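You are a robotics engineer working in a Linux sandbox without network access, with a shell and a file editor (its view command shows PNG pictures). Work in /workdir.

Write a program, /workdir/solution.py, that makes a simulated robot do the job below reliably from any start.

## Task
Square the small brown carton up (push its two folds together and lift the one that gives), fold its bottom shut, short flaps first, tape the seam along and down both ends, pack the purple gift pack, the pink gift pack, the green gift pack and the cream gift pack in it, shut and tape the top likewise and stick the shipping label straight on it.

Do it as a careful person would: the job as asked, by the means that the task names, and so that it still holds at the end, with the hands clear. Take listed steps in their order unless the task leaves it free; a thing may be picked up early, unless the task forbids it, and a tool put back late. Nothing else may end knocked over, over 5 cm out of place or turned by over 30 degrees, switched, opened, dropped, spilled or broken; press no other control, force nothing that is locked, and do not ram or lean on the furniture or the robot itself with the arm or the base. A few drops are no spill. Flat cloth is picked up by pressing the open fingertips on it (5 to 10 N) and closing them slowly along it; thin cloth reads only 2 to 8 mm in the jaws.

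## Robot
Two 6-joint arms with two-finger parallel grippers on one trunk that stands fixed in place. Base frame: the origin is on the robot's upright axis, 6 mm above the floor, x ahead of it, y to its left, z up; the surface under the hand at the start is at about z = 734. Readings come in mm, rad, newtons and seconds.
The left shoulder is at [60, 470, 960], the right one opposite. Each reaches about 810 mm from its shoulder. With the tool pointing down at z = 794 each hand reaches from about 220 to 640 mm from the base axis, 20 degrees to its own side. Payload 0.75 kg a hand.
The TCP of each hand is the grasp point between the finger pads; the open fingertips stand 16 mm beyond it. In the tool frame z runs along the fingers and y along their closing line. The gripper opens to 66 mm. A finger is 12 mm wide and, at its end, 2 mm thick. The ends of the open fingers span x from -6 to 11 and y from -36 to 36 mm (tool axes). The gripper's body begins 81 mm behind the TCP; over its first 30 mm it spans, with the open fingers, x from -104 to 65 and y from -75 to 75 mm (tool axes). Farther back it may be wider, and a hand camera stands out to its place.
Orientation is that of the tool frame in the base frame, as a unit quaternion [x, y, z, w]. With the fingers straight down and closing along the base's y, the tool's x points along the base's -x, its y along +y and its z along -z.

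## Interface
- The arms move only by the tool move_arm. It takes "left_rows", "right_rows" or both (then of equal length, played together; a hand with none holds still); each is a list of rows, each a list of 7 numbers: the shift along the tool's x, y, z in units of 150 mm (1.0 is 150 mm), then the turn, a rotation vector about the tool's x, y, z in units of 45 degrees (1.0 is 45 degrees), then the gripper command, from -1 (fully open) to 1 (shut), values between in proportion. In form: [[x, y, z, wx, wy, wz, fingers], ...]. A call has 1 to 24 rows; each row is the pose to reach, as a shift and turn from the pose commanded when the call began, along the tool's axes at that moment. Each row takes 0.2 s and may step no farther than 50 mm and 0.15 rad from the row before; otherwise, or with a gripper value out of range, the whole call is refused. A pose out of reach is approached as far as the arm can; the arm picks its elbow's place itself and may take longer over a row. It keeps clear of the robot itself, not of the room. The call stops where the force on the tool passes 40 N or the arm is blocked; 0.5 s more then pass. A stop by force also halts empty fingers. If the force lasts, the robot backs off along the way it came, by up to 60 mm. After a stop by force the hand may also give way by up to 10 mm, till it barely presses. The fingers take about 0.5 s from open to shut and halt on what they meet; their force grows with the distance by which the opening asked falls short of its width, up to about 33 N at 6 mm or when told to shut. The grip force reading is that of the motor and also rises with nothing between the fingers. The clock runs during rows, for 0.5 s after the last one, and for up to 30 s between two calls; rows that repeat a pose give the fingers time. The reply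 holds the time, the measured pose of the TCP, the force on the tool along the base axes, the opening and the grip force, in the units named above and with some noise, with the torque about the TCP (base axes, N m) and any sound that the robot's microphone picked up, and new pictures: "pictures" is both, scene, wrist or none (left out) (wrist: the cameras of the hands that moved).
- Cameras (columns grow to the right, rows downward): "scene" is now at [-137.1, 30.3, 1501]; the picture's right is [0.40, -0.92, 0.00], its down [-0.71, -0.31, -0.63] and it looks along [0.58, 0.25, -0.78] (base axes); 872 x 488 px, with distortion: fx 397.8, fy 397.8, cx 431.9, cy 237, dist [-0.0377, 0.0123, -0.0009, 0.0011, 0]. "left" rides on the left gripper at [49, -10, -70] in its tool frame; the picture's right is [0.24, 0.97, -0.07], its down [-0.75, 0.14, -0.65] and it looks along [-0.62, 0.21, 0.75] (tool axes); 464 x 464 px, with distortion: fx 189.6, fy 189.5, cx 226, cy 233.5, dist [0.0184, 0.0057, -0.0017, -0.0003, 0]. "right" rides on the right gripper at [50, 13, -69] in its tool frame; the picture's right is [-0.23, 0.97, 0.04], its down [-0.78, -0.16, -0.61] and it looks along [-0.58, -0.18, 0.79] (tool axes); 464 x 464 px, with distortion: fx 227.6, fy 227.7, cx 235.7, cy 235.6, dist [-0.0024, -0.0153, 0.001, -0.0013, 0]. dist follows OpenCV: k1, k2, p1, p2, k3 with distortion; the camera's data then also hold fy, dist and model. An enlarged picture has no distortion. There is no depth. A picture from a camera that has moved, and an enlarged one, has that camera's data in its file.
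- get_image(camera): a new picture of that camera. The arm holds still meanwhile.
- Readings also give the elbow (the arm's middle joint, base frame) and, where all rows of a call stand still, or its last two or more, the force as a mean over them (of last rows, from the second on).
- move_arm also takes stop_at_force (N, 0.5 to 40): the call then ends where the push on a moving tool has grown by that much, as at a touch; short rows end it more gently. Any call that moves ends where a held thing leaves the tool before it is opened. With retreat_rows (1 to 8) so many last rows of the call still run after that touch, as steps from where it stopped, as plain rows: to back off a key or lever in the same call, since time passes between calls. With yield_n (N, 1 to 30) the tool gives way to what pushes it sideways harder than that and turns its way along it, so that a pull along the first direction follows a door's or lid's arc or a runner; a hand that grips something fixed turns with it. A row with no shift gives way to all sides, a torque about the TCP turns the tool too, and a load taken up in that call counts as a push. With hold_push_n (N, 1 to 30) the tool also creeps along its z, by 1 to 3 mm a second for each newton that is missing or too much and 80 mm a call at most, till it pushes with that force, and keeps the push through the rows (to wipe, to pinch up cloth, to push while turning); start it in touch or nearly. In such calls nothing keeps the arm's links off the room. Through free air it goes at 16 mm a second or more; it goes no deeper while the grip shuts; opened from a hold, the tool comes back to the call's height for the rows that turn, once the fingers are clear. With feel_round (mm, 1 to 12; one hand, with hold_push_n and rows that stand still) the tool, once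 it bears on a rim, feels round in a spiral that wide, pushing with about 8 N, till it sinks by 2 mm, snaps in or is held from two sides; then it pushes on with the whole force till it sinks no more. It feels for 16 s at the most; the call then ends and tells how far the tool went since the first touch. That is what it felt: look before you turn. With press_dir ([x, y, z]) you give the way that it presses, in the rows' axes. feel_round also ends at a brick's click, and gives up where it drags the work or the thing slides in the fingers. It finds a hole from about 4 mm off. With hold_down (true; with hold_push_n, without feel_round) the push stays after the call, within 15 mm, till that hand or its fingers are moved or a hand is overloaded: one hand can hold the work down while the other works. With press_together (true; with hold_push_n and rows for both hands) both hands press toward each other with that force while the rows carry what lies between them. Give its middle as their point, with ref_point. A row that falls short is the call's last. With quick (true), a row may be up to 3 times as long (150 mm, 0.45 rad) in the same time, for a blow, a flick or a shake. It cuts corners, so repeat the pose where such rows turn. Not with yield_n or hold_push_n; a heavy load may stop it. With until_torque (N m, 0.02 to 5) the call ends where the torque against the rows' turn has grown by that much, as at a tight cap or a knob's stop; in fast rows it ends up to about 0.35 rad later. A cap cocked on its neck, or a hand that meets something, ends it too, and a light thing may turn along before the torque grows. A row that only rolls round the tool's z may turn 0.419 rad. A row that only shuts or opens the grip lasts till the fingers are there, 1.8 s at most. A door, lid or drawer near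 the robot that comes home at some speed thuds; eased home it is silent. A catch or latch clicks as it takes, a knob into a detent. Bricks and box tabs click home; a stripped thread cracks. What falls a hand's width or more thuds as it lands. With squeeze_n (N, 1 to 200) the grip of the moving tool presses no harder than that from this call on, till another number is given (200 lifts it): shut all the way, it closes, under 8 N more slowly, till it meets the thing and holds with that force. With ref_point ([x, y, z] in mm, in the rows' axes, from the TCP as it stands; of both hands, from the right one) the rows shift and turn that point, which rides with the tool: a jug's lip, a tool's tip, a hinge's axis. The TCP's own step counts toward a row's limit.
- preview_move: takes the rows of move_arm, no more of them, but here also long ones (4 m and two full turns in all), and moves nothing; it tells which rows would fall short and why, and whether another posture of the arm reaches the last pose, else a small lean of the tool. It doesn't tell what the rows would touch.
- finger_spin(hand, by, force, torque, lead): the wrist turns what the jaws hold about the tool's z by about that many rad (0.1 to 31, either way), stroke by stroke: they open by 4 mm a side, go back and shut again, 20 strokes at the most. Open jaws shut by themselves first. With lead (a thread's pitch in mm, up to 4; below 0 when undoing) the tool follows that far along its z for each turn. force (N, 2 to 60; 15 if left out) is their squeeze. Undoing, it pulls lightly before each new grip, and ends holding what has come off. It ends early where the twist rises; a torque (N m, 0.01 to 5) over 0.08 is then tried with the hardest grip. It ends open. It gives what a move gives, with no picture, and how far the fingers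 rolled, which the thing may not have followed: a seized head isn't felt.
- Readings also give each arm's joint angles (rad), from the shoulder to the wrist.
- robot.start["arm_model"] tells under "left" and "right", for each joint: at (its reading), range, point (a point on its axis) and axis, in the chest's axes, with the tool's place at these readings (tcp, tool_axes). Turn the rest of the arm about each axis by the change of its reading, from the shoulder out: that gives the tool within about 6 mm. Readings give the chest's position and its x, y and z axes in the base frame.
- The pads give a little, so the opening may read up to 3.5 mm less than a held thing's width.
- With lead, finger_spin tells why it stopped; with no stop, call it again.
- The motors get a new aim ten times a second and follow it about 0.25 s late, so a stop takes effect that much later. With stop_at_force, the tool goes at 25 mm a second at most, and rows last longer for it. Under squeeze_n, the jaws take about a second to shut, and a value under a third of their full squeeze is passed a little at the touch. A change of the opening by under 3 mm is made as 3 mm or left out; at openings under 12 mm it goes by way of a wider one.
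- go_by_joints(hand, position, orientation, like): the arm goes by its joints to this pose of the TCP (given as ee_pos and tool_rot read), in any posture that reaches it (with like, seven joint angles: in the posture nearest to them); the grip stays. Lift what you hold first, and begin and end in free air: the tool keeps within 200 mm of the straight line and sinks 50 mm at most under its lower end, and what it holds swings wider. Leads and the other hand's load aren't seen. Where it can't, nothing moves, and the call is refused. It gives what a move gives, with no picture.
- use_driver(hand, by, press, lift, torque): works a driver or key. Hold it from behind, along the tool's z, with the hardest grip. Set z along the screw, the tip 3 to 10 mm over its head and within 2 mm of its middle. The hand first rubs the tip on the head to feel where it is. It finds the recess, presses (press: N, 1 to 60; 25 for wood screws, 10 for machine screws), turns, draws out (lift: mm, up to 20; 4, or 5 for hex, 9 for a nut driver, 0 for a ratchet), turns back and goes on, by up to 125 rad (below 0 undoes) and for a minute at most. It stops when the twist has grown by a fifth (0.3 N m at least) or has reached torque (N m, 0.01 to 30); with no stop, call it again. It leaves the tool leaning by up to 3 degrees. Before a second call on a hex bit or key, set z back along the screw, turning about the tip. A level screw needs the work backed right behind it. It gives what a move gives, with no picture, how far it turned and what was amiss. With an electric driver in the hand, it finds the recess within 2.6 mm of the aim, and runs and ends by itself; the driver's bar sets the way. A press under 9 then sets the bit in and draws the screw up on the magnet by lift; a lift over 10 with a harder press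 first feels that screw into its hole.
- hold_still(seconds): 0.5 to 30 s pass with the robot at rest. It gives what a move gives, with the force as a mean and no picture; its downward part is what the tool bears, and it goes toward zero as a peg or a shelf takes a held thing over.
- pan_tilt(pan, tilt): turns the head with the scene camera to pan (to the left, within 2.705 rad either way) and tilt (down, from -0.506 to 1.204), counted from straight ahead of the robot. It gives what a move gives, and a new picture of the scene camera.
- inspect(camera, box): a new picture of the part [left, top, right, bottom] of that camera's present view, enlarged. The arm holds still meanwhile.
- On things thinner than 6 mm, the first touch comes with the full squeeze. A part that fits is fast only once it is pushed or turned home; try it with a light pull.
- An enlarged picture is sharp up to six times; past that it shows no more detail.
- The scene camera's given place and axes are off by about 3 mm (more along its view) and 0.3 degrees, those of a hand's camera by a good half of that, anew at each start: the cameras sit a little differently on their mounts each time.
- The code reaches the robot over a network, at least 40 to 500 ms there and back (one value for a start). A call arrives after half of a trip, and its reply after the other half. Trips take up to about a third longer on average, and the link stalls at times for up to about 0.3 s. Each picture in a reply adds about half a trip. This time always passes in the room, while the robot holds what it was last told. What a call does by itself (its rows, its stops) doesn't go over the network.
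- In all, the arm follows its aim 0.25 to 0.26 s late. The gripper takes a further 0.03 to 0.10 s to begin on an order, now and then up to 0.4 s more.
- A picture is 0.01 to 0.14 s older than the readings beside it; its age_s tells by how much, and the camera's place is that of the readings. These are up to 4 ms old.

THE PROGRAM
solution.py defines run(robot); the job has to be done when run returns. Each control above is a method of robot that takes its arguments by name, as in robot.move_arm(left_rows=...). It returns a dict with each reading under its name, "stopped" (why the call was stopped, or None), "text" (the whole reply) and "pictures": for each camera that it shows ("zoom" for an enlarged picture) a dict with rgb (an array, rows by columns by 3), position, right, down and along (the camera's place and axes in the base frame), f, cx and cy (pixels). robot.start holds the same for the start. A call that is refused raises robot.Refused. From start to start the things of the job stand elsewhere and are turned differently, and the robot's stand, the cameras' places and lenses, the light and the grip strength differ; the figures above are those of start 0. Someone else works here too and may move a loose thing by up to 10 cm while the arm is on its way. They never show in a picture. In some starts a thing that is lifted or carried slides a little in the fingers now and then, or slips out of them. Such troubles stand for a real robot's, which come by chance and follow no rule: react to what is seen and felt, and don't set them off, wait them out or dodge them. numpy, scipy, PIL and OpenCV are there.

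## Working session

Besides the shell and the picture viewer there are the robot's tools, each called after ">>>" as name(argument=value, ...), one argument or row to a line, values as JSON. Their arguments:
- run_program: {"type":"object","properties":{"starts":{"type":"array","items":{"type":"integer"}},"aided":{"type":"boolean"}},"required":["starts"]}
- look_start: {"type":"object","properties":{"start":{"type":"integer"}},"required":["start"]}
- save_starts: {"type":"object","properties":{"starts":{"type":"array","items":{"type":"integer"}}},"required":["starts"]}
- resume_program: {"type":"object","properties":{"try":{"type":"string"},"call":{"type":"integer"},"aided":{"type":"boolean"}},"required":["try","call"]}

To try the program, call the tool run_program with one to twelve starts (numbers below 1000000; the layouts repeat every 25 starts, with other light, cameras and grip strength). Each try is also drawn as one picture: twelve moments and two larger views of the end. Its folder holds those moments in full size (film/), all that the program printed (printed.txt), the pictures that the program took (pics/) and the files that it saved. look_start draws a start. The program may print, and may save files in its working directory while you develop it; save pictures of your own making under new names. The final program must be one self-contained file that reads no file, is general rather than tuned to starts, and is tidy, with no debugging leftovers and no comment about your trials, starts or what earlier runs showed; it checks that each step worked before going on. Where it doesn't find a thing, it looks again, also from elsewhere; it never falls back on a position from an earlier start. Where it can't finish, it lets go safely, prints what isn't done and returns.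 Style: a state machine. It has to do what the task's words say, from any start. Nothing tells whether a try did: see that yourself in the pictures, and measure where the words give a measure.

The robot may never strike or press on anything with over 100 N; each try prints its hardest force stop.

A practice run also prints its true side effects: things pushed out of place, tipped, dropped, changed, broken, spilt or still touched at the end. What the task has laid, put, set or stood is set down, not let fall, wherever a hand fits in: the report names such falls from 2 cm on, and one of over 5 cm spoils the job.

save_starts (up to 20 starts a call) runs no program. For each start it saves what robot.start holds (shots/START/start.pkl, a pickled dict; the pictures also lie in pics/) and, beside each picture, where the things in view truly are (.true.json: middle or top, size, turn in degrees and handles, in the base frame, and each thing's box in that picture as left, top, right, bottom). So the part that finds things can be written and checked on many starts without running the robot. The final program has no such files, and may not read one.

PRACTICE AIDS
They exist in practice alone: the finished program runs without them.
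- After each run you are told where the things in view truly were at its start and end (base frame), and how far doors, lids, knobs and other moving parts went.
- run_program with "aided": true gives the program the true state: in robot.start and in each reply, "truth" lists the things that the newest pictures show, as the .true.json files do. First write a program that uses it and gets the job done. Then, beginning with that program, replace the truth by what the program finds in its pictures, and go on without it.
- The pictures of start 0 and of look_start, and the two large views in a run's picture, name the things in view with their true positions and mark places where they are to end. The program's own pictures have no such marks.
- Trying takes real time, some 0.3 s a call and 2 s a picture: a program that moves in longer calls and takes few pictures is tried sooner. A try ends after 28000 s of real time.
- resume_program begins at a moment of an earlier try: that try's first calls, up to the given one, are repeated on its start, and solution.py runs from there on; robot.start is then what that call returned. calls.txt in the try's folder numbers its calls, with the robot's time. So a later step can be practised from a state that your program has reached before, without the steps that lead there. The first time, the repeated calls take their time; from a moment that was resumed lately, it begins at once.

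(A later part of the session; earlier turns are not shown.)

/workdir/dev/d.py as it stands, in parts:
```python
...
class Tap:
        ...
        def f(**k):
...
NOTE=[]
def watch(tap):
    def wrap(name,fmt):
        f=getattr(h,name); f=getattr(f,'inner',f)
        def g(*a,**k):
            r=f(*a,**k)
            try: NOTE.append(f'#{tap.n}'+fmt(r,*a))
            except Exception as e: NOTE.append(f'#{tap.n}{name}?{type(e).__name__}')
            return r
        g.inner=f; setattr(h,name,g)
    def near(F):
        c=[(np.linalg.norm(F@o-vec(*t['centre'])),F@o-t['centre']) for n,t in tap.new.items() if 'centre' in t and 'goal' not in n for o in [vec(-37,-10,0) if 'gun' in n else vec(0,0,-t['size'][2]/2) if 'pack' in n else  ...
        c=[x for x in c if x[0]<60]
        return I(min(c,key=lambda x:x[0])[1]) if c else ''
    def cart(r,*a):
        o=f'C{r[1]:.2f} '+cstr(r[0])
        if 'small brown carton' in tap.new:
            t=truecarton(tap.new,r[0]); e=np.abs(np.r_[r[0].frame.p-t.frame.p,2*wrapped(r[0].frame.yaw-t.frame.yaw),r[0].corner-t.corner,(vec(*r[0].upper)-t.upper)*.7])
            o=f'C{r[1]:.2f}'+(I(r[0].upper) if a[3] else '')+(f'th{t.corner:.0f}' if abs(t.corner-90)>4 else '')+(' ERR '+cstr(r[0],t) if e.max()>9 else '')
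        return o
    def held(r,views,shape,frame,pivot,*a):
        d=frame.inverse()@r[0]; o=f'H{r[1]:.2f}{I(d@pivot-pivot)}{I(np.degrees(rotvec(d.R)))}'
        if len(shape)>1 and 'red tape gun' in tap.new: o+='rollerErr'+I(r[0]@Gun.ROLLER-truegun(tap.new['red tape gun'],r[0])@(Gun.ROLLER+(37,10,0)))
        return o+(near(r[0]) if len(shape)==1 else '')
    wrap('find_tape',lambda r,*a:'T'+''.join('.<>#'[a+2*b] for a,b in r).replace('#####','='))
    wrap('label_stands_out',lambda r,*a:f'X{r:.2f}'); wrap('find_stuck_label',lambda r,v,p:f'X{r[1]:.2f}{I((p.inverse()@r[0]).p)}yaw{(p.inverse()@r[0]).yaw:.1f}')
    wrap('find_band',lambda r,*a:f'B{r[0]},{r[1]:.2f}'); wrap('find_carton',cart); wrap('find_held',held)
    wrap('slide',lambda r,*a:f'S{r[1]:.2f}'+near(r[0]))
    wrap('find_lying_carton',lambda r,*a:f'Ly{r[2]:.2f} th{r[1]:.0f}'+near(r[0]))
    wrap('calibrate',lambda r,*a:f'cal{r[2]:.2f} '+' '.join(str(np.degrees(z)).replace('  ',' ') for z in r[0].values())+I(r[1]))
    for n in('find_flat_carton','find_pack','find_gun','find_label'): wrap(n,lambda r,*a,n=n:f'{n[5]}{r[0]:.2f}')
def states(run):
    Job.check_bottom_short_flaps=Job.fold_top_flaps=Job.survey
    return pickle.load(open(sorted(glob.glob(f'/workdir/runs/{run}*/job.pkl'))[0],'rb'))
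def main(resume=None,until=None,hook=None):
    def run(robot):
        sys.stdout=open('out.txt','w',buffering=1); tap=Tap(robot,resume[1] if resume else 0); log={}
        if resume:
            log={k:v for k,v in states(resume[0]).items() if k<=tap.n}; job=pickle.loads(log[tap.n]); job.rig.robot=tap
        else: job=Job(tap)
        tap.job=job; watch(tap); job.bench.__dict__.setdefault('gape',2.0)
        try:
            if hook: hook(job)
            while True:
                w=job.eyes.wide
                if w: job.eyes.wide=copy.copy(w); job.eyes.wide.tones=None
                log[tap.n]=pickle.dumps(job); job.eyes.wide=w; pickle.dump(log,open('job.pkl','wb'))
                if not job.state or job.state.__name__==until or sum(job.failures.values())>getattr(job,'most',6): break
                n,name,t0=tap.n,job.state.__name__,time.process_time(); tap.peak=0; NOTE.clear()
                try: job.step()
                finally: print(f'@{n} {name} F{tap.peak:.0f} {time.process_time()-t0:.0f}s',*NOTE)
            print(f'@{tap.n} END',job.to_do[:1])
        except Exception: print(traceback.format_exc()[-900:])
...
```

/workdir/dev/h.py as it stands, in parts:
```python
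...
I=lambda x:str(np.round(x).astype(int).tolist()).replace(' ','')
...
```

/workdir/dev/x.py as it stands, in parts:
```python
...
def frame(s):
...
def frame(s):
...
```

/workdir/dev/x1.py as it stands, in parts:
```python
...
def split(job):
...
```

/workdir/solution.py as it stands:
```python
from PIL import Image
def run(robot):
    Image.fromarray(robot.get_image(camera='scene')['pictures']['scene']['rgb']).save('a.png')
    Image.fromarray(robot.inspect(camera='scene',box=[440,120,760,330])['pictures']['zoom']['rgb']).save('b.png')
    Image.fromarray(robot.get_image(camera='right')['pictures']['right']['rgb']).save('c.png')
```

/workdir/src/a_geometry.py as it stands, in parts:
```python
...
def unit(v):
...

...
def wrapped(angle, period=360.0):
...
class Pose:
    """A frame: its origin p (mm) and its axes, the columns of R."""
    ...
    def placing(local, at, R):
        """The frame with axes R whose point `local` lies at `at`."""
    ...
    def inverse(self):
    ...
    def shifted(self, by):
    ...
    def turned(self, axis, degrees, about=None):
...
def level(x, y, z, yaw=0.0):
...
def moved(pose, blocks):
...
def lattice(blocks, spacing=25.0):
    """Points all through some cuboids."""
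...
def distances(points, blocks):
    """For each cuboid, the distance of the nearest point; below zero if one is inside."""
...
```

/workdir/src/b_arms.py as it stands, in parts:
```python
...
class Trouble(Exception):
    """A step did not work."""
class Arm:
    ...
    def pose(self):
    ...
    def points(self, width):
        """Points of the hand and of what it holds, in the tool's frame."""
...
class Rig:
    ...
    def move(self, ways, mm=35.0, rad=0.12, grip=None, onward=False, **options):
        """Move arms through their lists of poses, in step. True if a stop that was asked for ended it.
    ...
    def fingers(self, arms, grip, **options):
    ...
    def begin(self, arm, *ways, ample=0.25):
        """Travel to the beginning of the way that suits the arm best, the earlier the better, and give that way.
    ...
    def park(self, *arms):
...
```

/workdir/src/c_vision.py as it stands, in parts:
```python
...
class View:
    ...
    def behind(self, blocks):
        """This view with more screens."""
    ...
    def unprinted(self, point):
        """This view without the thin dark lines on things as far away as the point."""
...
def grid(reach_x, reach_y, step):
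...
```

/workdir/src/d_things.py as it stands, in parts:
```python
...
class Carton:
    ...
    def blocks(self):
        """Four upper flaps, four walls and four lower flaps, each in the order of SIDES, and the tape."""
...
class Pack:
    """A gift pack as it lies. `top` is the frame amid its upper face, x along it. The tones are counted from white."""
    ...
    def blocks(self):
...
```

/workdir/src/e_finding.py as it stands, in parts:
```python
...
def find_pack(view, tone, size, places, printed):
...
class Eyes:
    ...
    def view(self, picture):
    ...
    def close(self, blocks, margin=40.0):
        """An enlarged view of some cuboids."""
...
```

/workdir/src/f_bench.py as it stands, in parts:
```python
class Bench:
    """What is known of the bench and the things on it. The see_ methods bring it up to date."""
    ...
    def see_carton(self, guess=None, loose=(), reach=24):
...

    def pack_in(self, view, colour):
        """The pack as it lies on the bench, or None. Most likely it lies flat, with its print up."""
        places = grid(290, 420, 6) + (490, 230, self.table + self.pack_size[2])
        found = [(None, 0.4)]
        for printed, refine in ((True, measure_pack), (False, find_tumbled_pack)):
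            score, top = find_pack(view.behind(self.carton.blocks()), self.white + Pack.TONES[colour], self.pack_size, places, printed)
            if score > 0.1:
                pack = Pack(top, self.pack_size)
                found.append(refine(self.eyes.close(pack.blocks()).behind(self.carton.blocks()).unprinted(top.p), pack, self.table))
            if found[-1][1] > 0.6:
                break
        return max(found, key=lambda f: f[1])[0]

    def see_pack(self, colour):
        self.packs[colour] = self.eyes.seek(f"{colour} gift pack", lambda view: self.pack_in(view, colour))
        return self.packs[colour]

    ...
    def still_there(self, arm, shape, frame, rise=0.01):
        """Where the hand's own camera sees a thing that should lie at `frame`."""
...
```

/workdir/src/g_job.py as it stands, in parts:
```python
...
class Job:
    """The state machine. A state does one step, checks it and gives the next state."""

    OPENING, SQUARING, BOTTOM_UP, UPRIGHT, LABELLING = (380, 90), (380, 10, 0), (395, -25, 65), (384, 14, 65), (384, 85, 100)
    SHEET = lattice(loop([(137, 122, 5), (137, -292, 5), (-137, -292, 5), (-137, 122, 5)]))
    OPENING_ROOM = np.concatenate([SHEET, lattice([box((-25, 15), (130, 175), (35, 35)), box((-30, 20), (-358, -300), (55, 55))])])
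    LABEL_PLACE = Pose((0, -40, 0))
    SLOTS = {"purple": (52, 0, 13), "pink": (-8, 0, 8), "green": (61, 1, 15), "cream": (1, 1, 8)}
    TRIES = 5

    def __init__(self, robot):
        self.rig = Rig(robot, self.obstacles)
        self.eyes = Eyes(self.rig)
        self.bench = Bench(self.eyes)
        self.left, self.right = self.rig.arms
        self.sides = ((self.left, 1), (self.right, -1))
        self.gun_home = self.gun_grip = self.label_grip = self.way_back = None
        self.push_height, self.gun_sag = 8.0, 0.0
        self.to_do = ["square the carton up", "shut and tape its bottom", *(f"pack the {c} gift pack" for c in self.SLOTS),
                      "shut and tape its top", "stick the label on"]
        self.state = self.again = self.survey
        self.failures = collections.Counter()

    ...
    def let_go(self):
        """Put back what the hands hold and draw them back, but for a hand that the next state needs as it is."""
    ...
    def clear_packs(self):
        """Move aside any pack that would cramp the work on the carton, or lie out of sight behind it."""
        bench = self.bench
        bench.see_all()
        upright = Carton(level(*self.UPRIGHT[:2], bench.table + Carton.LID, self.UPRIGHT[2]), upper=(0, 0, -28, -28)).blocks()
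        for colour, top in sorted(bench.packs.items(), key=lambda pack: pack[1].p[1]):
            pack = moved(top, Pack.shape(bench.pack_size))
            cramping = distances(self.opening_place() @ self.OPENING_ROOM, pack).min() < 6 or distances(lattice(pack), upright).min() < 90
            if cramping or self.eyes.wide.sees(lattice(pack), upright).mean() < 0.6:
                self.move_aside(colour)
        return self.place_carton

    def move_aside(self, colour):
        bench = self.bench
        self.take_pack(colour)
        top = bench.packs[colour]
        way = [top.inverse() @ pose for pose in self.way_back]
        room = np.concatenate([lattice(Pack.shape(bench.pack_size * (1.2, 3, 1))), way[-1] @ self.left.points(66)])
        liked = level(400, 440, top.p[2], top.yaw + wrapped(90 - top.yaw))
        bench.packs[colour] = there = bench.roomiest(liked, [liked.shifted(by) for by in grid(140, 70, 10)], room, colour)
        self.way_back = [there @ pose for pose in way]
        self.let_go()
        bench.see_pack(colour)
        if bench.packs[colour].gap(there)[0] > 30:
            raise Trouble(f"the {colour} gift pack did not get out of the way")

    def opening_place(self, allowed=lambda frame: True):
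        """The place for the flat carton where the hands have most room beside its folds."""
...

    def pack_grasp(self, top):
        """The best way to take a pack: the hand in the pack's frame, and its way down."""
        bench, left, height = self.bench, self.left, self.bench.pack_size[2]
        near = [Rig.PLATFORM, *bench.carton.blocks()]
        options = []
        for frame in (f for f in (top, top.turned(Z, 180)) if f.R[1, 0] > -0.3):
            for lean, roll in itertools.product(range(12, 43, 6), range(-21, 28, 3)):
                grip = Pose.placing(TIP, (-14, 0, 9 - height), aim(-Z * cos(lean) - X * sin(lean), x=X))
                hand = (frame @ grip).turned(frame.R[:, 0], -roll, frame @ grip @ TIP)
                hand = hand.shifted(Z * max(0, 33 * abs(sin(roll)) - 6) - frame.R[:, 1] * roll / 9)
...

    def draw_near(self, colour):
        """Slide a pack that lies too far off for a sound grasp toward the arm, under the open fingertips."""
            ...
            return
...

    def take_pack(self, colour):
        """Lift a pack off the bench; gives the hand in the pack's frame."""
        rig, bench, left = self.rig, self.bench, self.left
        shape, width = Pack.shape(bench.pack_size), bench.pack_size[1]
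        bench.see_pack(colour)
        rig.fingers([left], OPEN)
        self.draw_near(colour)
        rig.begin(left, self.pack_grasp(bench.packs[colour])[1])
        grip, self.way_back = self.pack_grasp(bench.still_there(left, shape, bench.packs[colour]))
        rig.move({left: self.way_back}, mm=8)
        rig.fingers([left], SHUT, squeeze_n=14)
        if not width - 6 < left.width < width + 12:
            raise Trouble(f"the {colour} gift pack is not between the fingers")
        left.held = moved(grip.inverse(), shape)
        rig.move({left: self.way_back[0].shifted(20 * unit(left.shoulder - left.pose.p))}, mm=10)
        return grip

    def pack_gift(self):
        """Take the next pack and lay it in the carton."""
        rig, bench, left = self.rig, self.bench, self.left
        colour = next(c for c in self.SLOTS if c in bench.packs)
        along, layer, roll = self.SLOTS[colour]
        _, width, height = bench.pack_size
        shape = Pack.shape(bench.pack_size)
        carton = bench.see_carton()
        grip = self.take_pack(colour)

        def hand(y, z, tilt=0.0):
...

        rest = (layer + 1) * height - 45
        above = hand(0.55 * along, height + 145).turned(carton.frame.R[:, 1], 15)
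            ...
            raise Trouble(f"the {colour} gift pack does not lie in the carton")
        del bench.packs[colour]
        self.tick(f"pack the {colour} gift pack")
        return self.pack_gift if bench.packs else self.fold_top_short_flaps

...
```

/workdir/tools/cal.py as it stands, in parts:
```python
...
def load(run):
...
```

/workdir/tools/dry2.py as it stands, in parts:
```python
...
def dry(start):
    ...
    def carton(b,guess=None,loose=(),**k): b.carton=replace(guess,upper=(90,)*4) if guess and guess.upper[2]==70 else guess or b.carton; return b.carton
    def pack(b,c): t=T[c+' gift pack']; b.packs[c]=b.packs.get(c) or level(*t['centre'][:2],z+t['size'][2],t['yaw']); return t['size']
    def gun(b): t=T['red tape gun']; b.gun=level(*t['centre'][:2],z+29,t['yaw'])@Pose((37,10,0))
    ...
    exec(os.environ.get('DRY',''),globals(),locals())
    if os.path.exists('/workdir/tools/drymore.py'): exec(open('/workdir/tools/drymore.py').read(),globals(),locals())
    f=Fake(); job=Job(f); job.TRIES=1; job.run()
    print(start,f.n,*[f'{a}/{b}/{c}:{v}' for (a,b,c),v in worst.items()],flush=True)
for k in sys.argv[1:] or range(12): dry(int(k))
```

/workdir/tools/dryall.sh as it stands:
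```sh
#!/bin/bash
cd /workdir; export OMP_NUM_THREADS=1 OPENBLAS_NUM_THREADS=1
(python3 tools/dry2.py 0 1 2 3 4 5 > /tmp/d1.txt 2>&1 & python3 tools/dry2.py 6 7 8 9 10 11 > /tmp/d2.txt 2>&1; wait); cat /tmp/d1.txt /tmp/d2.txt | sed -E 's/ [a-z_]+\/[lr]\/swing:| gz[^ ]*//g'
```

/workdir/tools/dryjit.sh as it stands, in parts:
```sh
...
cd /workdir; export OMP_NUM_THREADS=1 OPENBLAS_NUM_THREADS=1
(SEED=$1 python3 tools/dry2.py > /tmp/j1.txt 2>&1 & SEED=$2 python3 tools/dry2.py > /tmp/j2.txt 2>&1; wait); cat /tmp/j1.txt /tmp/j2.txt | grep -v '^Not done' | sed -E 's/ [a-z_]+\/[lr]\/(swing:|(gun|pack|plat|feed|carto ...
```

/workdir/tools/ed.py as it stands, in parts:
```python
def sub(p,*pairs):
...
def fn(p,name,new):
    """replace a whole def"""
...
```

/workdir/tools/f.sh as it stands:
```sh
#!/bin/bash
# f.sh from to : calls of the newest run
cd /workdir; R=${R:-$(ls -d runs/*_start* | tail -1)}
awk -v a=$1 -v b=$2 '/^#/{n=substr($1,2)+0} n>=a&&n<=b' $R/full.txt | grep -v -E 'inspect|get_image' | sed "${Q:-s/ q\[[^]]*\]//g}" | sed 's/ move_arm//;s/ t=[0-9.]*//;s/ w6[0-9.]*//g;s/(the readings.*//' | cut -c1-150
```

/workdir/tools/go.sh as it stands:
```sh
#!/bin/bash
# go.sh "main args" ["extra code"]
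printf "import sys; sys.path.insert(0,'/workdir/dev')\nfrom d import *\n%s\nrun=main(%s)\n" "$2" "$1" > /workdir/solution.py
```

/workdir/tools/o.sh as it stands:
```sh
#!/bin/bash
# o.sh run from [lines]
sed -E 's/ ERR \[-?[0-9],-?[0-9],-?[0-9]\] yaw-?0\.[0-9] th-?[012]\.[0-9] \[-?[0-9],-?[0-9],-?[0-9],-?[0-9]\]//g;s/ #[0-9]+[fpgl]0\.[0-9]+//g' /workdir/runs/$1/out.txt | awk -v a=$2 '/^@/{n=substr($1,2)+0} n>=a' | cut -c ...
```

View /workdir/v/a.png

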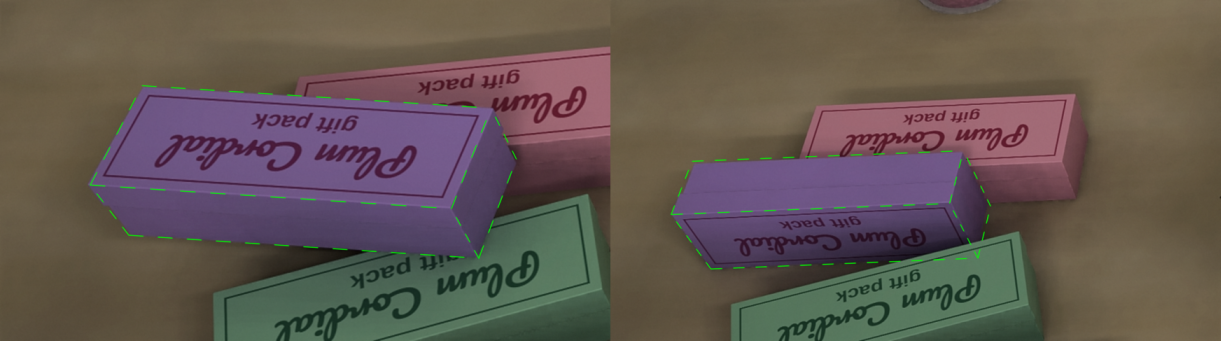

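```bash
cd /workdir && cat > /tmp/e.py <<'E'
import sys; sys.path.insert(0,'/workdir/tools')
from ed import *
fn('f','pack_in','''
    def pack_in(self, view, colour):
        """The pack as it lies on the bench, or None. Most likely it lies flat, print up; if it looks too long, it lies higher."""
        places = grid(290, 420, 6) + (490, 230, self.table + self.pack_size[2])
        found = [(None, 0.4)]
        for printed, refine in ((True, measure_pack), (False, find_tumbled_pack)):
            score, top = find_pack(view.behind(self.carton.blocks()), self.white + Pack.TONES[colour], self.pack_size, places, printed)
            if score > 0.1:
                pack = Pack(top, self.pack_size)
                pack, share = refine(self.eyes.close(pack.blocks()).behind(self.carton.blocks()).unprinted(top.p), pack, self.table)
                if self.pack_size is Pack.SIZE or pack.size[0] < 1.03 * self.pack_size[0]:
                    found.append((pack, share))
            if found[-1][1] > 0.6:
                break
        return max(found, key=lambda f: f[1])[0]
''')
fn('f','roomiest','''
    def roomiest(self, liked, frames, points, pack=None, ample=12):
        """Of the frames, the one nearest to `liked` that keeps these points of it clear of the neighbours."""
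        neighbours = self.neighbours(pack)

        def merit(frame):
            room = distances(frame @ points, neighbours).min()
            return min(ample, room) - vec(*frame.gap(liked)) @ (0.1, 20)

        return max(frames, key=merit)
''')
sub('g','''        for colour, top in sorted(bench.packs.items(), key=lambda pack: pack[1].p[1]):
            pack = moved(top, Pack.shape(bench.pack_size))
''','''        for colour in sorted(bench.packs, key=lambda c: bench.packs[c].top.p[1]):
            pack = bench.packs[colour].blocks()
''','''        self.push_height, self.gun_sag = 8.0, 0.0
''','''        self.push_height, self.gun_sag, self.piles = 8.0, 0.0, [0.0, 0.0]
''','''{"purple": (52, 0, 13), "pink": (-8, 0, 8), "green": (61, 1, 15), "cream": (1, 1, 8)}''','''{"purple": (52, 0, 13), "pink": (-8, 1, 8), "green": (61, 0, 15), "cream": (1, 1, 8)}''',
'''        along, layer, roll = self.SLOTS[colour]
        _, width, height = bench.pack_size
        shape = Pack.shape(bench.pack_size)
        carton = bench.see_carton()
        grip = self.take_pack(colour)
''','''        along, pile, roll = self.SLOTS[colour]
        carton = bench.see_carton()
        grip = self.take_pack(colour)
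        shape, (_, width, height) = bench.packs[colour].shape, bench.packs[colour].size
''','rest = (layer + 1) * height - 45','rest = self.piles[pile] + height - 45','''        del bench.packs[colour]
''','''        del bench.packs[colour]
        self.piles[pile] += height
''','''    def pack_grasp(self, top):''','''    def pack_grasp(self, top, height):''','''        bench, left, height = self.bench, self.left, self.bench.pack_size[2]
''','''        bench, left = self.bench, self.left
''','top.turned(Z, 180)) if f.R','top @ level(0, 0, 0, 180)) if f.R')
fn('g','move_aside','''
    def move_aside(self, colour):
        bench = self.bench
        self.take_pack(colour)
        pack = bench.packs[colour]
        way = [pack.top.inverse() @ pose for pose in self.way_back]
        room = np.concatenate([lattice(pack.shape), way[-1] @ self.left.points(66)])
        liked = level(410, 440, bench.table + pack.size[2], pack.top.yaw + wrapped(90 - pack.top.yaw, 180))
        there = bench.roomiest(liked, [liked.shifted(by) for by in grid(160, 70, 10)], room, colour, ample=25)
        self.way_back = [there @ pose for pose in way]
        bench.packs[colour] = replace(pack, top=there)
        self.let_go()
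        if bench.see_pack(colour).top.gap(there)[0] > 30:
            raise Trouble(f"the {colour} gift pack did not get out of the way")
''')
fn('g','draw_near','''
    def free_pack(self, colour):
        """Slide a pack that lies too far off, or too close to another, for a sound grasp, under the open fingertips."""
        rig, bench, left = self.rig, self.bench, self.left
        top, shape = bench.packs[colour].top, bench.packs[colour].shape
        room = lattice([*shape, box((-20, 20), (-36, 36), (-12, -12))], 15)
        along, across, _ = top.inverse() @ left.shoulder
        away = math.hypot(max(0, abs(along) - 140), across)
        cramped = distances(top @ room, bench.neighbours(colour)).min() < 1
        if top.p[2] > bench.table + 42 or not (away > 600 or cramped):
            return
        near, deep = np.sign(across) * Y, np.interp(away, (250, 650), (7, 13))
        frames = [top.shifted(max(0, away - 560) * top.R @ near + by) for by in ((0, 0, 0), *grid(40, 100, 10))]
        by = bench.roomiest(frames[0], frames, room, colour).p - top.p
        hand = Pose.placing((10, 0, 16), -10 * near * (away > 600), aim(-Z * cos(30) - near * sin(30), x=near))
        rig.begin(left, [(top @ hand).shifted(35 * Z), top @ hand])
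        hand = bench.still_there(left, shape, top) @ hand
        rig.move({left: [hand.shifted(20 * Z), hand.shifted(-deep * Z)]}, mm=5)
        rig.move({left: hand.shifted(by + (2 - deep) * Z)}, mm=6, onward=True)
        rig.move({left: left.pose.shifted(70 * Z)}, mm=12)
        rig.park(left)
        bench.see_pack(colour)
''')
fn('g','take_pack','''
    def take_pack(self, colour):
        """Lift a pack off the bench; gives the hand in the pack's frame."""
        rig, bench, left = self.rig, self.bench, self.left
        bench.see_pack(colour)
        rig.fingers([left], OPEN)
        self.free_pack(colour)
        pack = bench.packs[colour]
        _, width, height = pack.size
        rig.begin(left, self.pack_grasp(pack.top, height)[1])
        top = bench.still_there(left, pack.shape, pack.top, rise=0.01 + abs(pack.top.p[2] - height - bench.table) / 3)
        bench.packs[colour] = replace(pack, top=top)
        grip, self.way_back = self.pack_grasp(top, height)
        rig.move({left: self.way_back}, mm=8)
        rig.fingers([left], SHUT, squeeze_n=14)
        if not width - 6 < left.width < width + 12:
            raise Trouble(f"the {colour} gift pack is not between the fingers")
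        left.held = moved(grip.inverse(), pack.shape)
        rig.move({left: self.way_back[0].shifted(20 * unit(left.shoulder - left.pose.p))}, mm=10)
        return grip
''')
sub('tools/dry2.py',"b.packs[c]=b.packs.get(c) or level(*t['centre'][:2],z+t['size'][2],t['yaw']); return t['size']","b.packs[c]=b.packs.get(c) or Pack(level(*t['centre'][:2],z+t['size'][2],wrapped(t['yaw'],180)),vec(*t['size'])); return b.packs[c]")
sub('dev/d.py',"tap.job=job; watch(tap);","job.__dict__.setdefault('piles',[0.,0.]); job.bench.packs={c:p if isinstance(p,Pack) else Pack(p,job.bench.pack_size) for c,p in job.bench.packs.items()}\n        tap.job=job; watch(tap);",
"wrap('slide',lambda r,*a:f'S{r[1]:.2f}'+near(r[0]))","""wrap('slide',lambda r,*a:f'S{r[1]:.2f}'+near(r[0]))
    wrap('find_tumbled_pack',lambda r,*a:f'TUMBLED{r[1]:.2f}{I(r[0].top.p)}{I(r[0].size)}')
    st=getattr(Bench.still_there,'inner',Bench.still_there)
    def still(b,arm,shape,frame,**k):
        n=len(NOTE); r=None
        try: r=st(b,arm,shape,frame,**k); return r
        finally: NOTE[n:]=[NOTE[n+7]+'/'+max(NOTE[n:]).split('S')[1]+(I((frame.inverse()@r).p) if r else '')] if len(NOTE)>n+7 else NOTE[n:]
    still.inner=st; Bench.still_there=still""")
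E
python3 /tmp/e.py; sed -n '/def move_aside/,/^$/p' old/src_121/g_job.py | grep liked; cat tools/dryjit.sh; cat tools/drymore.py | cut -c1-250
```

```text
        liked = level(400, 440, top.p[2], top.yaw + wrapped(90 - top.yaw))
        bench.packs[colour] = there = bench.roomiest(liked, [liked.shifted(by) for by in grid(140, 70, 10)], room)
#!/bin/bash
# dryjit.sh seedA seedB
cd /workdir; export OMP_NUM_THREADS=1 OPENBLAS_NUM_THREADS=1
(SEED=$1 python3 tools/dry2.py > /tmp/j1.txt 2>&1 & SEED=$2 python3 tools/dry2.py > /tmp/j2.txt 2>&1; wait); cat /tmp/j1.txt /tmp/j2.txt | grep -v '^Not done' | sed -E 's/ [a-z_]+\/[lr]\/(swing:|(gun|pack|plat|feed|carton)[^ ]*)| gz[^ ]*| at\/[^ ]*//g' | grep -vE '^[0-9]+ [0-9]+$' | cut -c1-260
if not hasattr(Rig,'begin0'):
    Rig.begin0=Rig.begin
    def _b(s,arm,*ways,**k):
        try: return s.begin0(arm,*ways,**k)
        except Trouble:
            o=[]
            for way in ways:
                for q in arm.postures(way[0]):
                    tr=[q]
                    for p in between({arm:way},40.,.15)[arm]: tr.append(arm.solve(p,tr[-1]))
                    o.append((arm.leeway(way,q),way,q,np.degrees(tr)))
            l,way,q,tr=max(o,key=lambda x:x[0])
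            print('  NOREACH',traceback.extract_stack()[-2].name,arm.side,f'{l:.2f}',I(tr.min(0)),I(tr.max(0)),'d',I([np.linalg.norm(p@(0,0,-200)-arm.shoulder) for p in way]))
            s.travel(arm,q); return way
    Rig.begin=_b
if not hasattr(Bench,'room0'): Bench.room0=Bench.roomiest
def _r(b,liked,frames,points,T=T,worst=worst):
    f=b.room0(liked,frames,points); worst['at',I([*f.p[:2],f.yaw]),'']=round(distances(f@points,b.neighbours()).min()); return f
Bench.roomiest=_r
if not hasattr(Job,'drag0'): Job.drag0=Job.drag
def _d(j,frame,there,*a,T=T): j.drag0(frame,there,*a); T['moved']=there
Job.drag=_d
if not hasattr(Job,'stick0'): Job.stick0=Job.stick_label
def stick_label(j,worst=worst): worst['lab',I([math.degrees(math.asin(-j.way_back[0].R[2,2])),heading(j.label_grip.R[:,2]),j.label_grip.R[2,1]]),'']=''; return j.stick0()
Job.stick_label=stick_label
if 'SEED' in os.environ: exec(open('/workdir/tools/jitter.py').read(),globals(),locals())
```

>>> save_starts(
  starts=[12,13,14,15,16,17,37,38,39,40,41,42],
)

```text
shots/12: start.pkl, pics/000_scene.true.json, pics/000_right.true.json, pics/000_left.true.json
shots/13: start.pkl, pics/000_scene.true.json, pics/000_right.true.json, pics/000_left.true.json
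shots/14: start.pkl, pics/000_scene.true.json, pics/000_right.true.json, pics/000_left.true.json
shots/15: start.pkl, pics/000_scene.true.json, pics/000_right.true.json, pics/000_left.true.json
shots/16: start.pkl, pics/000_scene.true.json, pics/000_right.true.json, pics/000_left.true.json
shots/17: start.pkl, pics/000_scene.true.json, pics/000_right.true.json, pics/000_left.true.json
shots/37: start.pkl, pics/000_scene.true.json, pics/000_right.true.json, pics/000_left.true.json
shots/38: start.pkl, pics/000_scene.true.json, pics/000_right.true.json, pics/000_left.true.json
shots/39: start.pkl, pics/000_scene.true.json, pics/000_right.true.json, pics/000_left.true.json
shots/40: start.pkl, pics/000_scene.true.json, pics/000_right.true.json, pics/000_left.true.json
shots/41: start.pkl, pics/000_scene.true.json, pics/000_right.true.json, pics/000_left.true.json
shots/42: start.pkl, pics/000_scene.true.json, pics/000_right.true.json, pics/000_left.true.json
```

```bash
cd /workdir && sed -i 's/def _r(b,liked,frames,points,T=T,worst=worst):/def _r(b,liked,frames,points,pack=None,T=T,worst=worst,**k):/; s/f=b.room0(liked,frames,points);/f=b.room0(liked,frames,points,pack,**k);/; s/distances(f@points,b.neighbours())/distances(f@points,b.neighbours(pack))/' tools/drymore.py && sed -i 's/or range(12)/or range(18)/' tools/dry2.py && sed -i 's/0 1 2 3 4 5 >/0 1 2 3 4 5 6 7 8 >/; s/py 6 7 8 9 10 11 >/py 9 10 11 12 13 14 15 16 17 >/' tools/dryall.sh && tools/dryall.sh | sed -E 's/ (lay_tape|take_label|open_carton)\/[^ ]*//g' | cut -c1-220; cat tools/jitter.py | cut -c1-200
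```

```text
0 360 at/[350,130,-4]/:7 at/[365,-5,65]/:16 flip_carton/r/gun[665]:8 flip_carton/r/gun[667]:7 lab/[25,0,-1]/:
1 363 at/[380,90,0]/:18 at/[395,-25,65]/:44 at/[609,339,84]/:155 lab/[20,0,-1]/:
2 374 at/[350,110,-4]/:15 at/[370,120,-4]/:3 at/[375,-15,65]/:15 lab/[20,0,-1]/:
3 360 at/[380,90,0]/:17 at/[395,-25,65]/:48 lab/[20,0,-1]/:
4 385 at/[350,110,4]/:2 at/[410,470,-90]/:29 at/[380,100,0]/:2 at/[510,470,90]/:25 at/[390,110,0]/:12 at/[385,-5,65]/:14 lab/[17,30,-1]/:
5 364 at/[380,90,0]/:13 at/[395,-25,65]/:45 lab/[20,0,-1]/:
6 372 at/[380,90,0]/:24 at/[330,480,90]/:27 at/[395,-25,65]/:27 lab/[20,0,-1]/:
7 360 at/[360,110,0]/:14 at/[395,-25,65]/:16 lab/[20,0,-1]/:
8 357 at/[380,50,0]/:15 at/[395,-25,65]/:45 lab/[20,0,-1]/:
9 359 at/[380,90,0]/:35 at/[395,-25,65]/:54 lab/[20,0,-1]/:
10 369 at/[380,110,0]/:13 at/[395,-15,65]/:13 at/[605,205,89]/:58 lab/[35,0,-1]/:
11 366 at/[370,100,-4]/:11 at/[385,-15,65]/:12 lab/[20,0,-1]/:
12 362 at/[380,90,0]/:25 at/[395,-25,65]/:50 lab/[20,0,-1]/:
13 364 at/[410,100,0]/:10 at/[395,-25,65]/:15 lab/[20,0,-1]/:
14 371 at/[380,90,0]/:28 at/[550,460,-90]/:26 at/[395,-25,65]/:45 lab/[20,0,-1]/:
15 360 at/[350,110,8]/:5 at/[395,-25,65]/:23 lab/[30,0,-1]/:
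16 363 at/[360,50,0]/:16 at/[395,-25,65]/:34 lab/[20,0,-1]/:
17 371 at/[350,70,12]/:13 at/[430,480,-90]/:27 stand_carton/r/gun[306]:7 at/[395,-25,65]/:26 lab/[20,0,-1]/:
# exec'd inside dry(): random errors
import numpy as _np
_rng=_np.random.default_rng(int(os.environ['SEED'])*100+start); _U=lambda a,_rng=_rng:_rng.uniform(-1,1,len(a))*a
for _n,_a in (('small brown carton',(25,25,8)),('red tape gun',(25,15,12)),('shipping label',(25,25,10)),*[(c+' gift pack',(25,20,10)) for c in Pack.TONES]):
    _e=_U(_a); T[_n]=dict(T[_n],centre=list(vec(*T[_n]['centre'])+(*_e[:2],0)),yaw=T[_n]['yaw']+_e[2])
def _carton(b,guess=None,loose=(),_U=_U,**k):
    c=guess or b.carton
    if traceback.extract_stack()[-2].name in('check_standing','check_square','carry','turn_carton','check_flipped','spread_flaps','clear_feeder','fold_bottom_long_flaps','hold_lid','fold_top_long_flap
        e=_U((9,9,3)); c=replace(c,frame=c.frame.turned(Z,e[2]).shifted((*e[:2],0)))
    if c.corner==84: c=replace(c,corner=88.)
    b.carton=c; return c
Bench.see_carton=_carton
h.calibrate=lambda shots,*a,_U=_U:({s[0]:np.radians(_U((1.6,1.6,1.6,4,4,4))) for s in shots},np.zeros(3),1)
```

```bash
cd /workdir && python3 - <<'E'
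import json,glob
for s in range(18):
    T={}
    for j in(0,25,50):
        for f in glob.glob(f'shots/{s+j}/pics/*.true.json'): T.update({t['name']:t for t in json.load(open(f))['things']})
    print(s,'reels',sorted([int(t['centre'][0]),int(t['centre'][1])] for n,t in T.items() if 'reel' in n and 'centre' in t)[:3],'leaf',[[int(v) for v in t['centre'][:2]] for n,t in T.items() if ('leaf' in n or 'instr' in n) and 'centre' in t][:1],'label',int(T['shipping label']['centre'][0]),'packs',sorted([int(t['centre'][0]),int(t['centre'][1])] for n,t in T.items() if n.endswith('gift pack')))
print([t['size'] for n,t in T.items() if 'reel' in n])
E
```

```text
0 reels [] leaf [] label 625 packs [[292, 419], [389, 376], [483, 373], [607, 362]]
1 reels [] leaf [] label 672 packs [[364, 347], [479, 327], [597, 325], [710, 328]]
2 reels [] leaf [] label 634 packs [[241, 331], [319, 455], [480, 399], [564, 496]]
3 reels [[712, 483]] leaf [] label 712 packs [[334, 389], [423, 346], [549, 341], [662, 220]]
4 reels [[671, 396]] leaf [] label 596 packs [[294, 342], [384, 307], [514, 172], [592, 332]]
5 reels [] leaf [] label 675 packs [[366, 351], [474, 351], [558, 314], [667, 352]]
6 reels [[639, 529]] leaf [] label 582 packs [[256, 331], [412, 406], [530, 365], [561, 96]]
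7 reels [[642, 483]] leaf [] label 624 packs [[247, 386], [409, 393], [539, 482], [560, 296]]
8 reels [[660, 396]] leaf [] label 670 packs [[261, 321], [352, 308], [468, 358], [598, 334]]
9 reels [[669, 466]] leaf [] label 648 packs [[271, 407], [377, 424], [467, 422], [581, 420]]
10 reels [] leaf [] label 648 packs [[287, 374], [426, 408], [570, 388], [666, 204]]
11 reels [] leaf [] label 622 packs [[280, 416], [399, 444], [467, 467], [555, 512]]
12 reels [[672, 405]] leaf [] label 587 packs [[278, 361], [381, 360], [487, 364], [571, 357]]
13 reels [] leaf [[707, 73]] label 607 packs [[263, 298], [348, 325], [437, 370], [584, 401]]
14 reels [] leaf [] label 665 packs [[295, 332], [364, 389], [447, 391], [608, 158]]
15 reels [] leaf [] label 692 packs [[294, 364], [383, 344], [468, 347], [615, 408]]
16 reels [[755, 450]] leaf [] label 666 packs [[328, 316], [422, 306], [516, 298], [647, 369]]
17 reels [] leaf [] label 578 packs [[375, 318], [454, 310], [561, 289], [583, 94]]
[]
```

```bash
cd /workdir && sed -i 's/liked = level(410, 440, bench.table/liked = level(400, 440, bench.table/; s/grid(160, 70, 10)\], room, colour/grid(150, 70, 10)], room, colour/' src/g_job.py && grep -n "grid(150, 70" src/g_job.py | cut -c1-80; cat >> dev/x1.py <<'E'

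def fresh(job): job.failures.clear()
E
tools/go.sh "resume=('123_start14',315),until='fold_top_short_flaps',hook=fresh" "from x1 import *"
```

```text
188:        there = bench.roomiest(liked, [liked.shifted(by) for by in grid(150,
```

>>> resume_program(
  try="123_start14",
  call=315,
)

```text
start 14: the program ran to its end; ended at 748 s after 102 calls; force stops 1, the hardest at 42 N; side effects: none; picture: runs/126_start14/film.png
truly, at the start (base frame, mm): small brown carton middle [406.0, 126.0, 732.0], turned -86.0 degrees; purple gift pack middle [608.0, 158.0, 748.0], turned -85.0 degrees; small brown carton inside top [361.0, 123.0, 819.0], turned -86.0 degrees; pink gift pack middle [447.0, 391.0, 748.0], turned 97.0 degrees; green gift pack middle [364.0, 389.0, 748.0], turned 109.0 degrees; cream gift pack middle [295.0, 332.0, 748.0], turned 96.0 degrees; shipping label middle [665.0, -163.0, 806.0], turned -86.0 degrees; small brown carton back bottom flap middle [323.0, -50.0, 742.0], turned to 0.0 degrees (shut 90.0, open 0.0); small brown carton back wall middle [417.0, -44.0, 742.0], turned to 178.0 degrees (shut 90.0, open 0.0); small brown carton back top flap middle [510.0, -38.0, 742.0], turned to 0.0 degrees (shut 90.0, open 0.0); small brown carton front bottom flap middle [312.0, 120.0, 732.0], turned to 0.0 degrees (shut 90.0, open 0.0); small brown carton left bottom flap middle [314.0, 155.0, 739.0], turned to 0.0 degrees (shut 90.0, open 0.0); small brown carton left wall middle [403.0, 161.0, 739.0], turned to 2.0 degrees (shut 90.0, open 0.0); small brown carton front top flap middle [499.0, 132.0, 732.0], turned to 0.0 degrees (shut 90.0, open 0.0); small brown carton left top flap middle [493.0, 167.0,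 739.0], turned to 0.0 degrees (shut 90.0, open 0.0); red tape gun middle [465.0, -328.0, 760.0], turned 32.0 degrees
truly, at the end (base frame, mm): small brown carton middle [342.0, -66.0, 783.0], turned 155.0 degrees; purple gift pack middle [322.0, 40.0, 756.0], turned 66.0 degrees; small brown carton inside top [379.0, 13.0, 739.0], turned 155.0 degrees; pink gift pack middle [379.0, 12.0, 752.0], turned 65.0 degrees; green gift pack middle [315.0, 43.0, 792.0], turned 66.0 degrees; cream gift pack middle [371.0, 15.0, 788.0], turned 65.0 degrees; shipping label middle [665.0, -163.0, 806.0], turned -86.0 degrees; red tape gun middle [474.0, -324.0, 760.0], turned 31.0 degrees; small brown carton back top flap middle [420.0, 111.0, 872.0], turned to -27.3 degrees (shut 90.0, open 0.0); small brown carton front top flap middle [333.0, -84.0, 872.0], turned to -27.4 degrees (shut 90.0, open 0.0)
truly, parts that move: small brown carton back bottom flap turns from 90 (shut) to 0 (open) degrees: 0 at the start, -0.1 to 89.9 on the way, 89.9 at the end; small brown carton back wall turns from 90 (shut) to 0 (open) degrees: 178 at the start, 46.5 to 178 on the way, 91.6 at the end; small brown carton back top flap turns from 90 (shut) to 0 (open) degrees: 0 at the start, -48.3 to 0.9 on the way, -27.3 at the end; small brown carton front bottom flap turns from 90 (shut) to 0 (open) degrees: 0 at the start, 0 to 90.4 on the way, 90.2 at the end; small brown carton left bottom flap turns from 90 (shut) to 0 (open) degrees: 0 at the start, -0.9 to 162.4 on the way, 89.9 at the end; small brown carton left wall turns from 90 (shut) to 0 (open) degrees: 2 at the start, 2 to 133.5 on the way, 88.4 at the end; small brown carton front top flap turns from 90 (shut) to 0 (open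) degrees: 0 at the start, -47.9 to 4 on the way, -27.4 at the end; small brown carton left top flap turns from 90 (shut) to 0 (open) degrees: 0 at the start, 0 to 0.1 on the way, 0.1 at the end
```

```bash
cd /workdir && ls runs | tail -3; W=260 tools/o.sh 126_start14 0 | sed -E 's/ \[3[0-9,]+\] yaw[0-9.]+ th[0-9.]+ \[[-0-9,]+\]//g'; tools/go.sh "resume=('123_start14',340),until='hold_lid',hook=fresh" "from x1 import *"
```

```text
123_start29
124_start17
126_start14
@315 pack_gift F11 3s #316C0.77 #319TUMBLED0.77[421,442,792][145,50,36] #322S0.77/0.77[8,-9,10] #327C0.76 #329H0.75[3,-1,2][1,1,0] #335S0.78
@337 pack_gift F13 2s #338C0.76 #343S0.78/0.78[-9,1,0] #348C0.74 #350H0.79[-4,0,-3][0,1,0] #356S0.81
@359 pack_gift F11 2s #360C0.71 #365S0.78/0.78[-8,2,0] #371C0.69 #373H0.77[-3,1,-2][0,-2,2] #379S0.75
   #387 swing
pack_gift: a thing is no longer where it was
   #394 swing
@381 pack_gift F6 2s #382C0.72 #389S0.18/0.66
@395 pack_gift F13 2s #396C0.72 #401S0.77/0.77[-7,1,0] #407C0.69 #409H0.81[-2,0,-7][0,2,0] #415S0.80
@417 END ['shut and tape its top']
```

>>> resume_program(
  try="123_start14",
  call=340,
)

```text
start 14: the program ran to its end; ended at 694 s after 52 calls; force stops 0; side effects: none; picture: runs/127_start14/film.png
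truly, at the start (base frame, mm): small brown carton middle [406.0, 126.0, 732.0], turned -86.0 degrees; purple gift pack middle [608.0, 158.0, 748.0], turned -85.0 degrees; small brown carton inside top [361.0, 123.0, 819.0], turned -86.0 degrees; pink gift pack middle [447.0, 391.0, 748.0], turned 97.0 degrees; green gift pack middle [364.0, 389.0, 748.0], turned 109.0 degrees; cream gift pack middle [295.0, 332.0, 748.0], turned 96.0 degrees; shipping label middle [665.0, -163.0, 806.0], turned -86.0 degrees; small brown carton back bottom flap middle [323.0, -50.0, 742.0], turned to 0.0 degrees (shut 90.0, open 0.0); small brown carton back wall middle [417.0, -44.0, 742.0], turned to 178.0 degrees (shut 90.0, open 0.0); small brown carton back top flap middle [510.0, -38.0, 742.0], turned to 0.0 degrees (shut 90.0, open 0.0); small brown carton front bottom flap middle [312.0, 120.0, 732.0], turned to 0.0 degrees (shut 90.0, open 0.0); small brown carton left bottom flap middle [314.0, 155.0, 739.0], turned to 0.0 degrees (shut 90.0, open 0.0); small brown carton left wall middle [403.0, 161.0, 739.0], turned to 2.0 degrees (shut 90.0, open 0.0); small brown carton front top flap middle [499.0, 132.0, 732.0], turned to 0.0 degrees (shut 90.0, open 0.0); small brown carton left top flap middle [493.0, 167.0, 739.0], turned to 0.0 degrees (shut 90.0, open 0.0); red tape gun middle [465.0, -328.0, 760.0], turned 32.0 degrees
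truly, at the end (base frame, mm): small brown carton middle [342.0, -66.0, 783.0], turned 155.0 degrees; purple gift pack middle [433.0, 451.0, 756.0], turned 93.0 degrees; small brown carton inside top [379.0, 13.0, 739.0], turned 155.0 degrees; pink gift pack middle [503.0, 415.0, 748.0], turned 87.0 degrees; green gift pack middle [364.0, 389.0, 748.0], turned 109.0 degrees; cream gift pack middle [295.0, 332.0, 748.0], turned 96.0 degrees; shipping label middle [665.0, -163.0, 806.0], turned -86.0 degrees; red tape gun middle [474.0, -324.0, 760.0], turned 31.0 degrees; small brown carton back top flap middle [420.0, 111.0, 873.0], turned to -27.4 degrees (shut 90.0, open 0.0); small brown carton front top flap middle [333.0, -84.0, 872.0], turned to -27.4 degrees (shut 90.0, open 0.0)
truly, parts that move: small brown carton back bottom flap turns from 90 (shut) to 0 (open) degrees: 0 at the start, 0 to 89.8 on the way, 89.8 at the end; small brown carton back wall turns from 90 (shut) to 0 (open) degrees: 178 at the start, 91.6 to 178 on the way, 91.6 at the end; small brown carton back top flap turns from 90 (shut) to 0 (open) degrees: 0 at the start, -27.4 to 0 on the way, -27.4 at the end; small brown carton front bottom flap turns from 90 (shut) to 0 (open) degrees: 0 at the start, 0 to 0 on the way, 0 at the end; small brown carton left bottom flap turns from 90 (shut) to 0 (open) degrees: 0 at the start, 0 to 0 on the way, 0 at the end; small brown carton left wall turns from 90 (shut) to 0 (open) degrees: 2 at the start, 2 to 2 on the way, 2 at the end; small brown carton front top flap turns from 90 (shut) to 0 (open) degrees: 0 at the start, -27.4 to 0 on the way, -27.4 at the end; small brown carton left top flap turns from 90 (shut) to 0 (open) degrees: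 0 at the start, 0 to 0 on the way, 0 at the end
```

```bash
cd /workdir && export R=runs/127_start14; W=260 tools/o.sh 127_start14 0 | sed -E 's/ \[3[0-9,]+\] yaw[0-9.]+ th[0-9.]+ \[[-0-9,]+\]//g'; tools/f.sh 341 392 | grep -v ' L5[4-7] '; ls $R/my | grep -E 'left.png'
```

```text
pack_gift: the purple gift pack is not between the fingers
@340 pack_gift F38 2s #341C0.77 #344TUMBLED0.69[433,434,784][145,36,50] #347S0.71/0.74[-12,1,0]
   #359 swing
   #362 L738 !! left hand out of reach: row 15 (row 15: the arm can't take that pose from this posture; short by 3.0 mm and 0.035 rad)
pack_gift: left hand out of reach, approached as far as the arm can: row 15 (row 15: the arm can't take that pose from this posture
   #365 L56 !! left hand out of reach: row 1 (row 1: the arm can't take that pose from this posture; short by 19.0 mm and 0.052 rad)
letting go: left hand out of reach, approached as far as the arm can: row 1 (row 1: the arm can't take that pose from this posture
   #369 swing
@353 pack_gift F22 2s #354C0.76 #356TUMBLED0.71[450,441,772][145,36,50] #360S0.71/0.71[0,-6,0]
pack_gift: the left hand does not reach there
@371 pack_gift F4 1s #372C0.77 #375TUMBLED0.74[442,456,772][145,36,50]
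pack_gift: the left hand does not reach there
@378 pack_gift F4 1s #379C0.76 #382TUMBLED0.74[441,456,773][145,36,50]
pack_gift: the left hand does not reach there
@385 pack_gift F4 1s #386C0.77 #389TUMBLED0.75[441,456,773][145,36,50]
@392 END ['pack the purple gift pack']
#345 L747 l p[280,470,1074] F[-4,1,-4] s0
#346 L751 l p[434,422,808] F[-1,1,2] s0
#348 L755 l p[444,433,779] F[-14,2,35] s0
#349 L756 l p[449,433,780] F[-3,1,29] w51.3 s13
#357 L747 l p[281,470,1075] F[1,0,-5] s0
#358 L735 l p[504,362,958] F[0,1,2] s0
#359 L735 go_by_joints l p[453,441,828] F[1,0,2] s0
#361 L737 l p[455,441,800] F[-8,3,20] s0
#362 L738 l p[476,508,783] F[-8,-1,8] s0
   !! ["left hand out of reach, approached as far as the arm can: row 15 (row 15: the arm can't take that pose from this posture; short by 3.0 mm and 
   !! ["left hand out of reach, approached as far as the arm can: row 1 (row 1: the arm can't take that pose from this posture; short by 19.0 mm and 0
#376 L747 l p[282,470,1077] F[2,0,-3] s0
#383 L747 l p[282,470,1077] F[2,0,-2] s0
#390 L747 l p[282,470,1077] F[2,1,-2] s0
347_left.png
360_left.png
```

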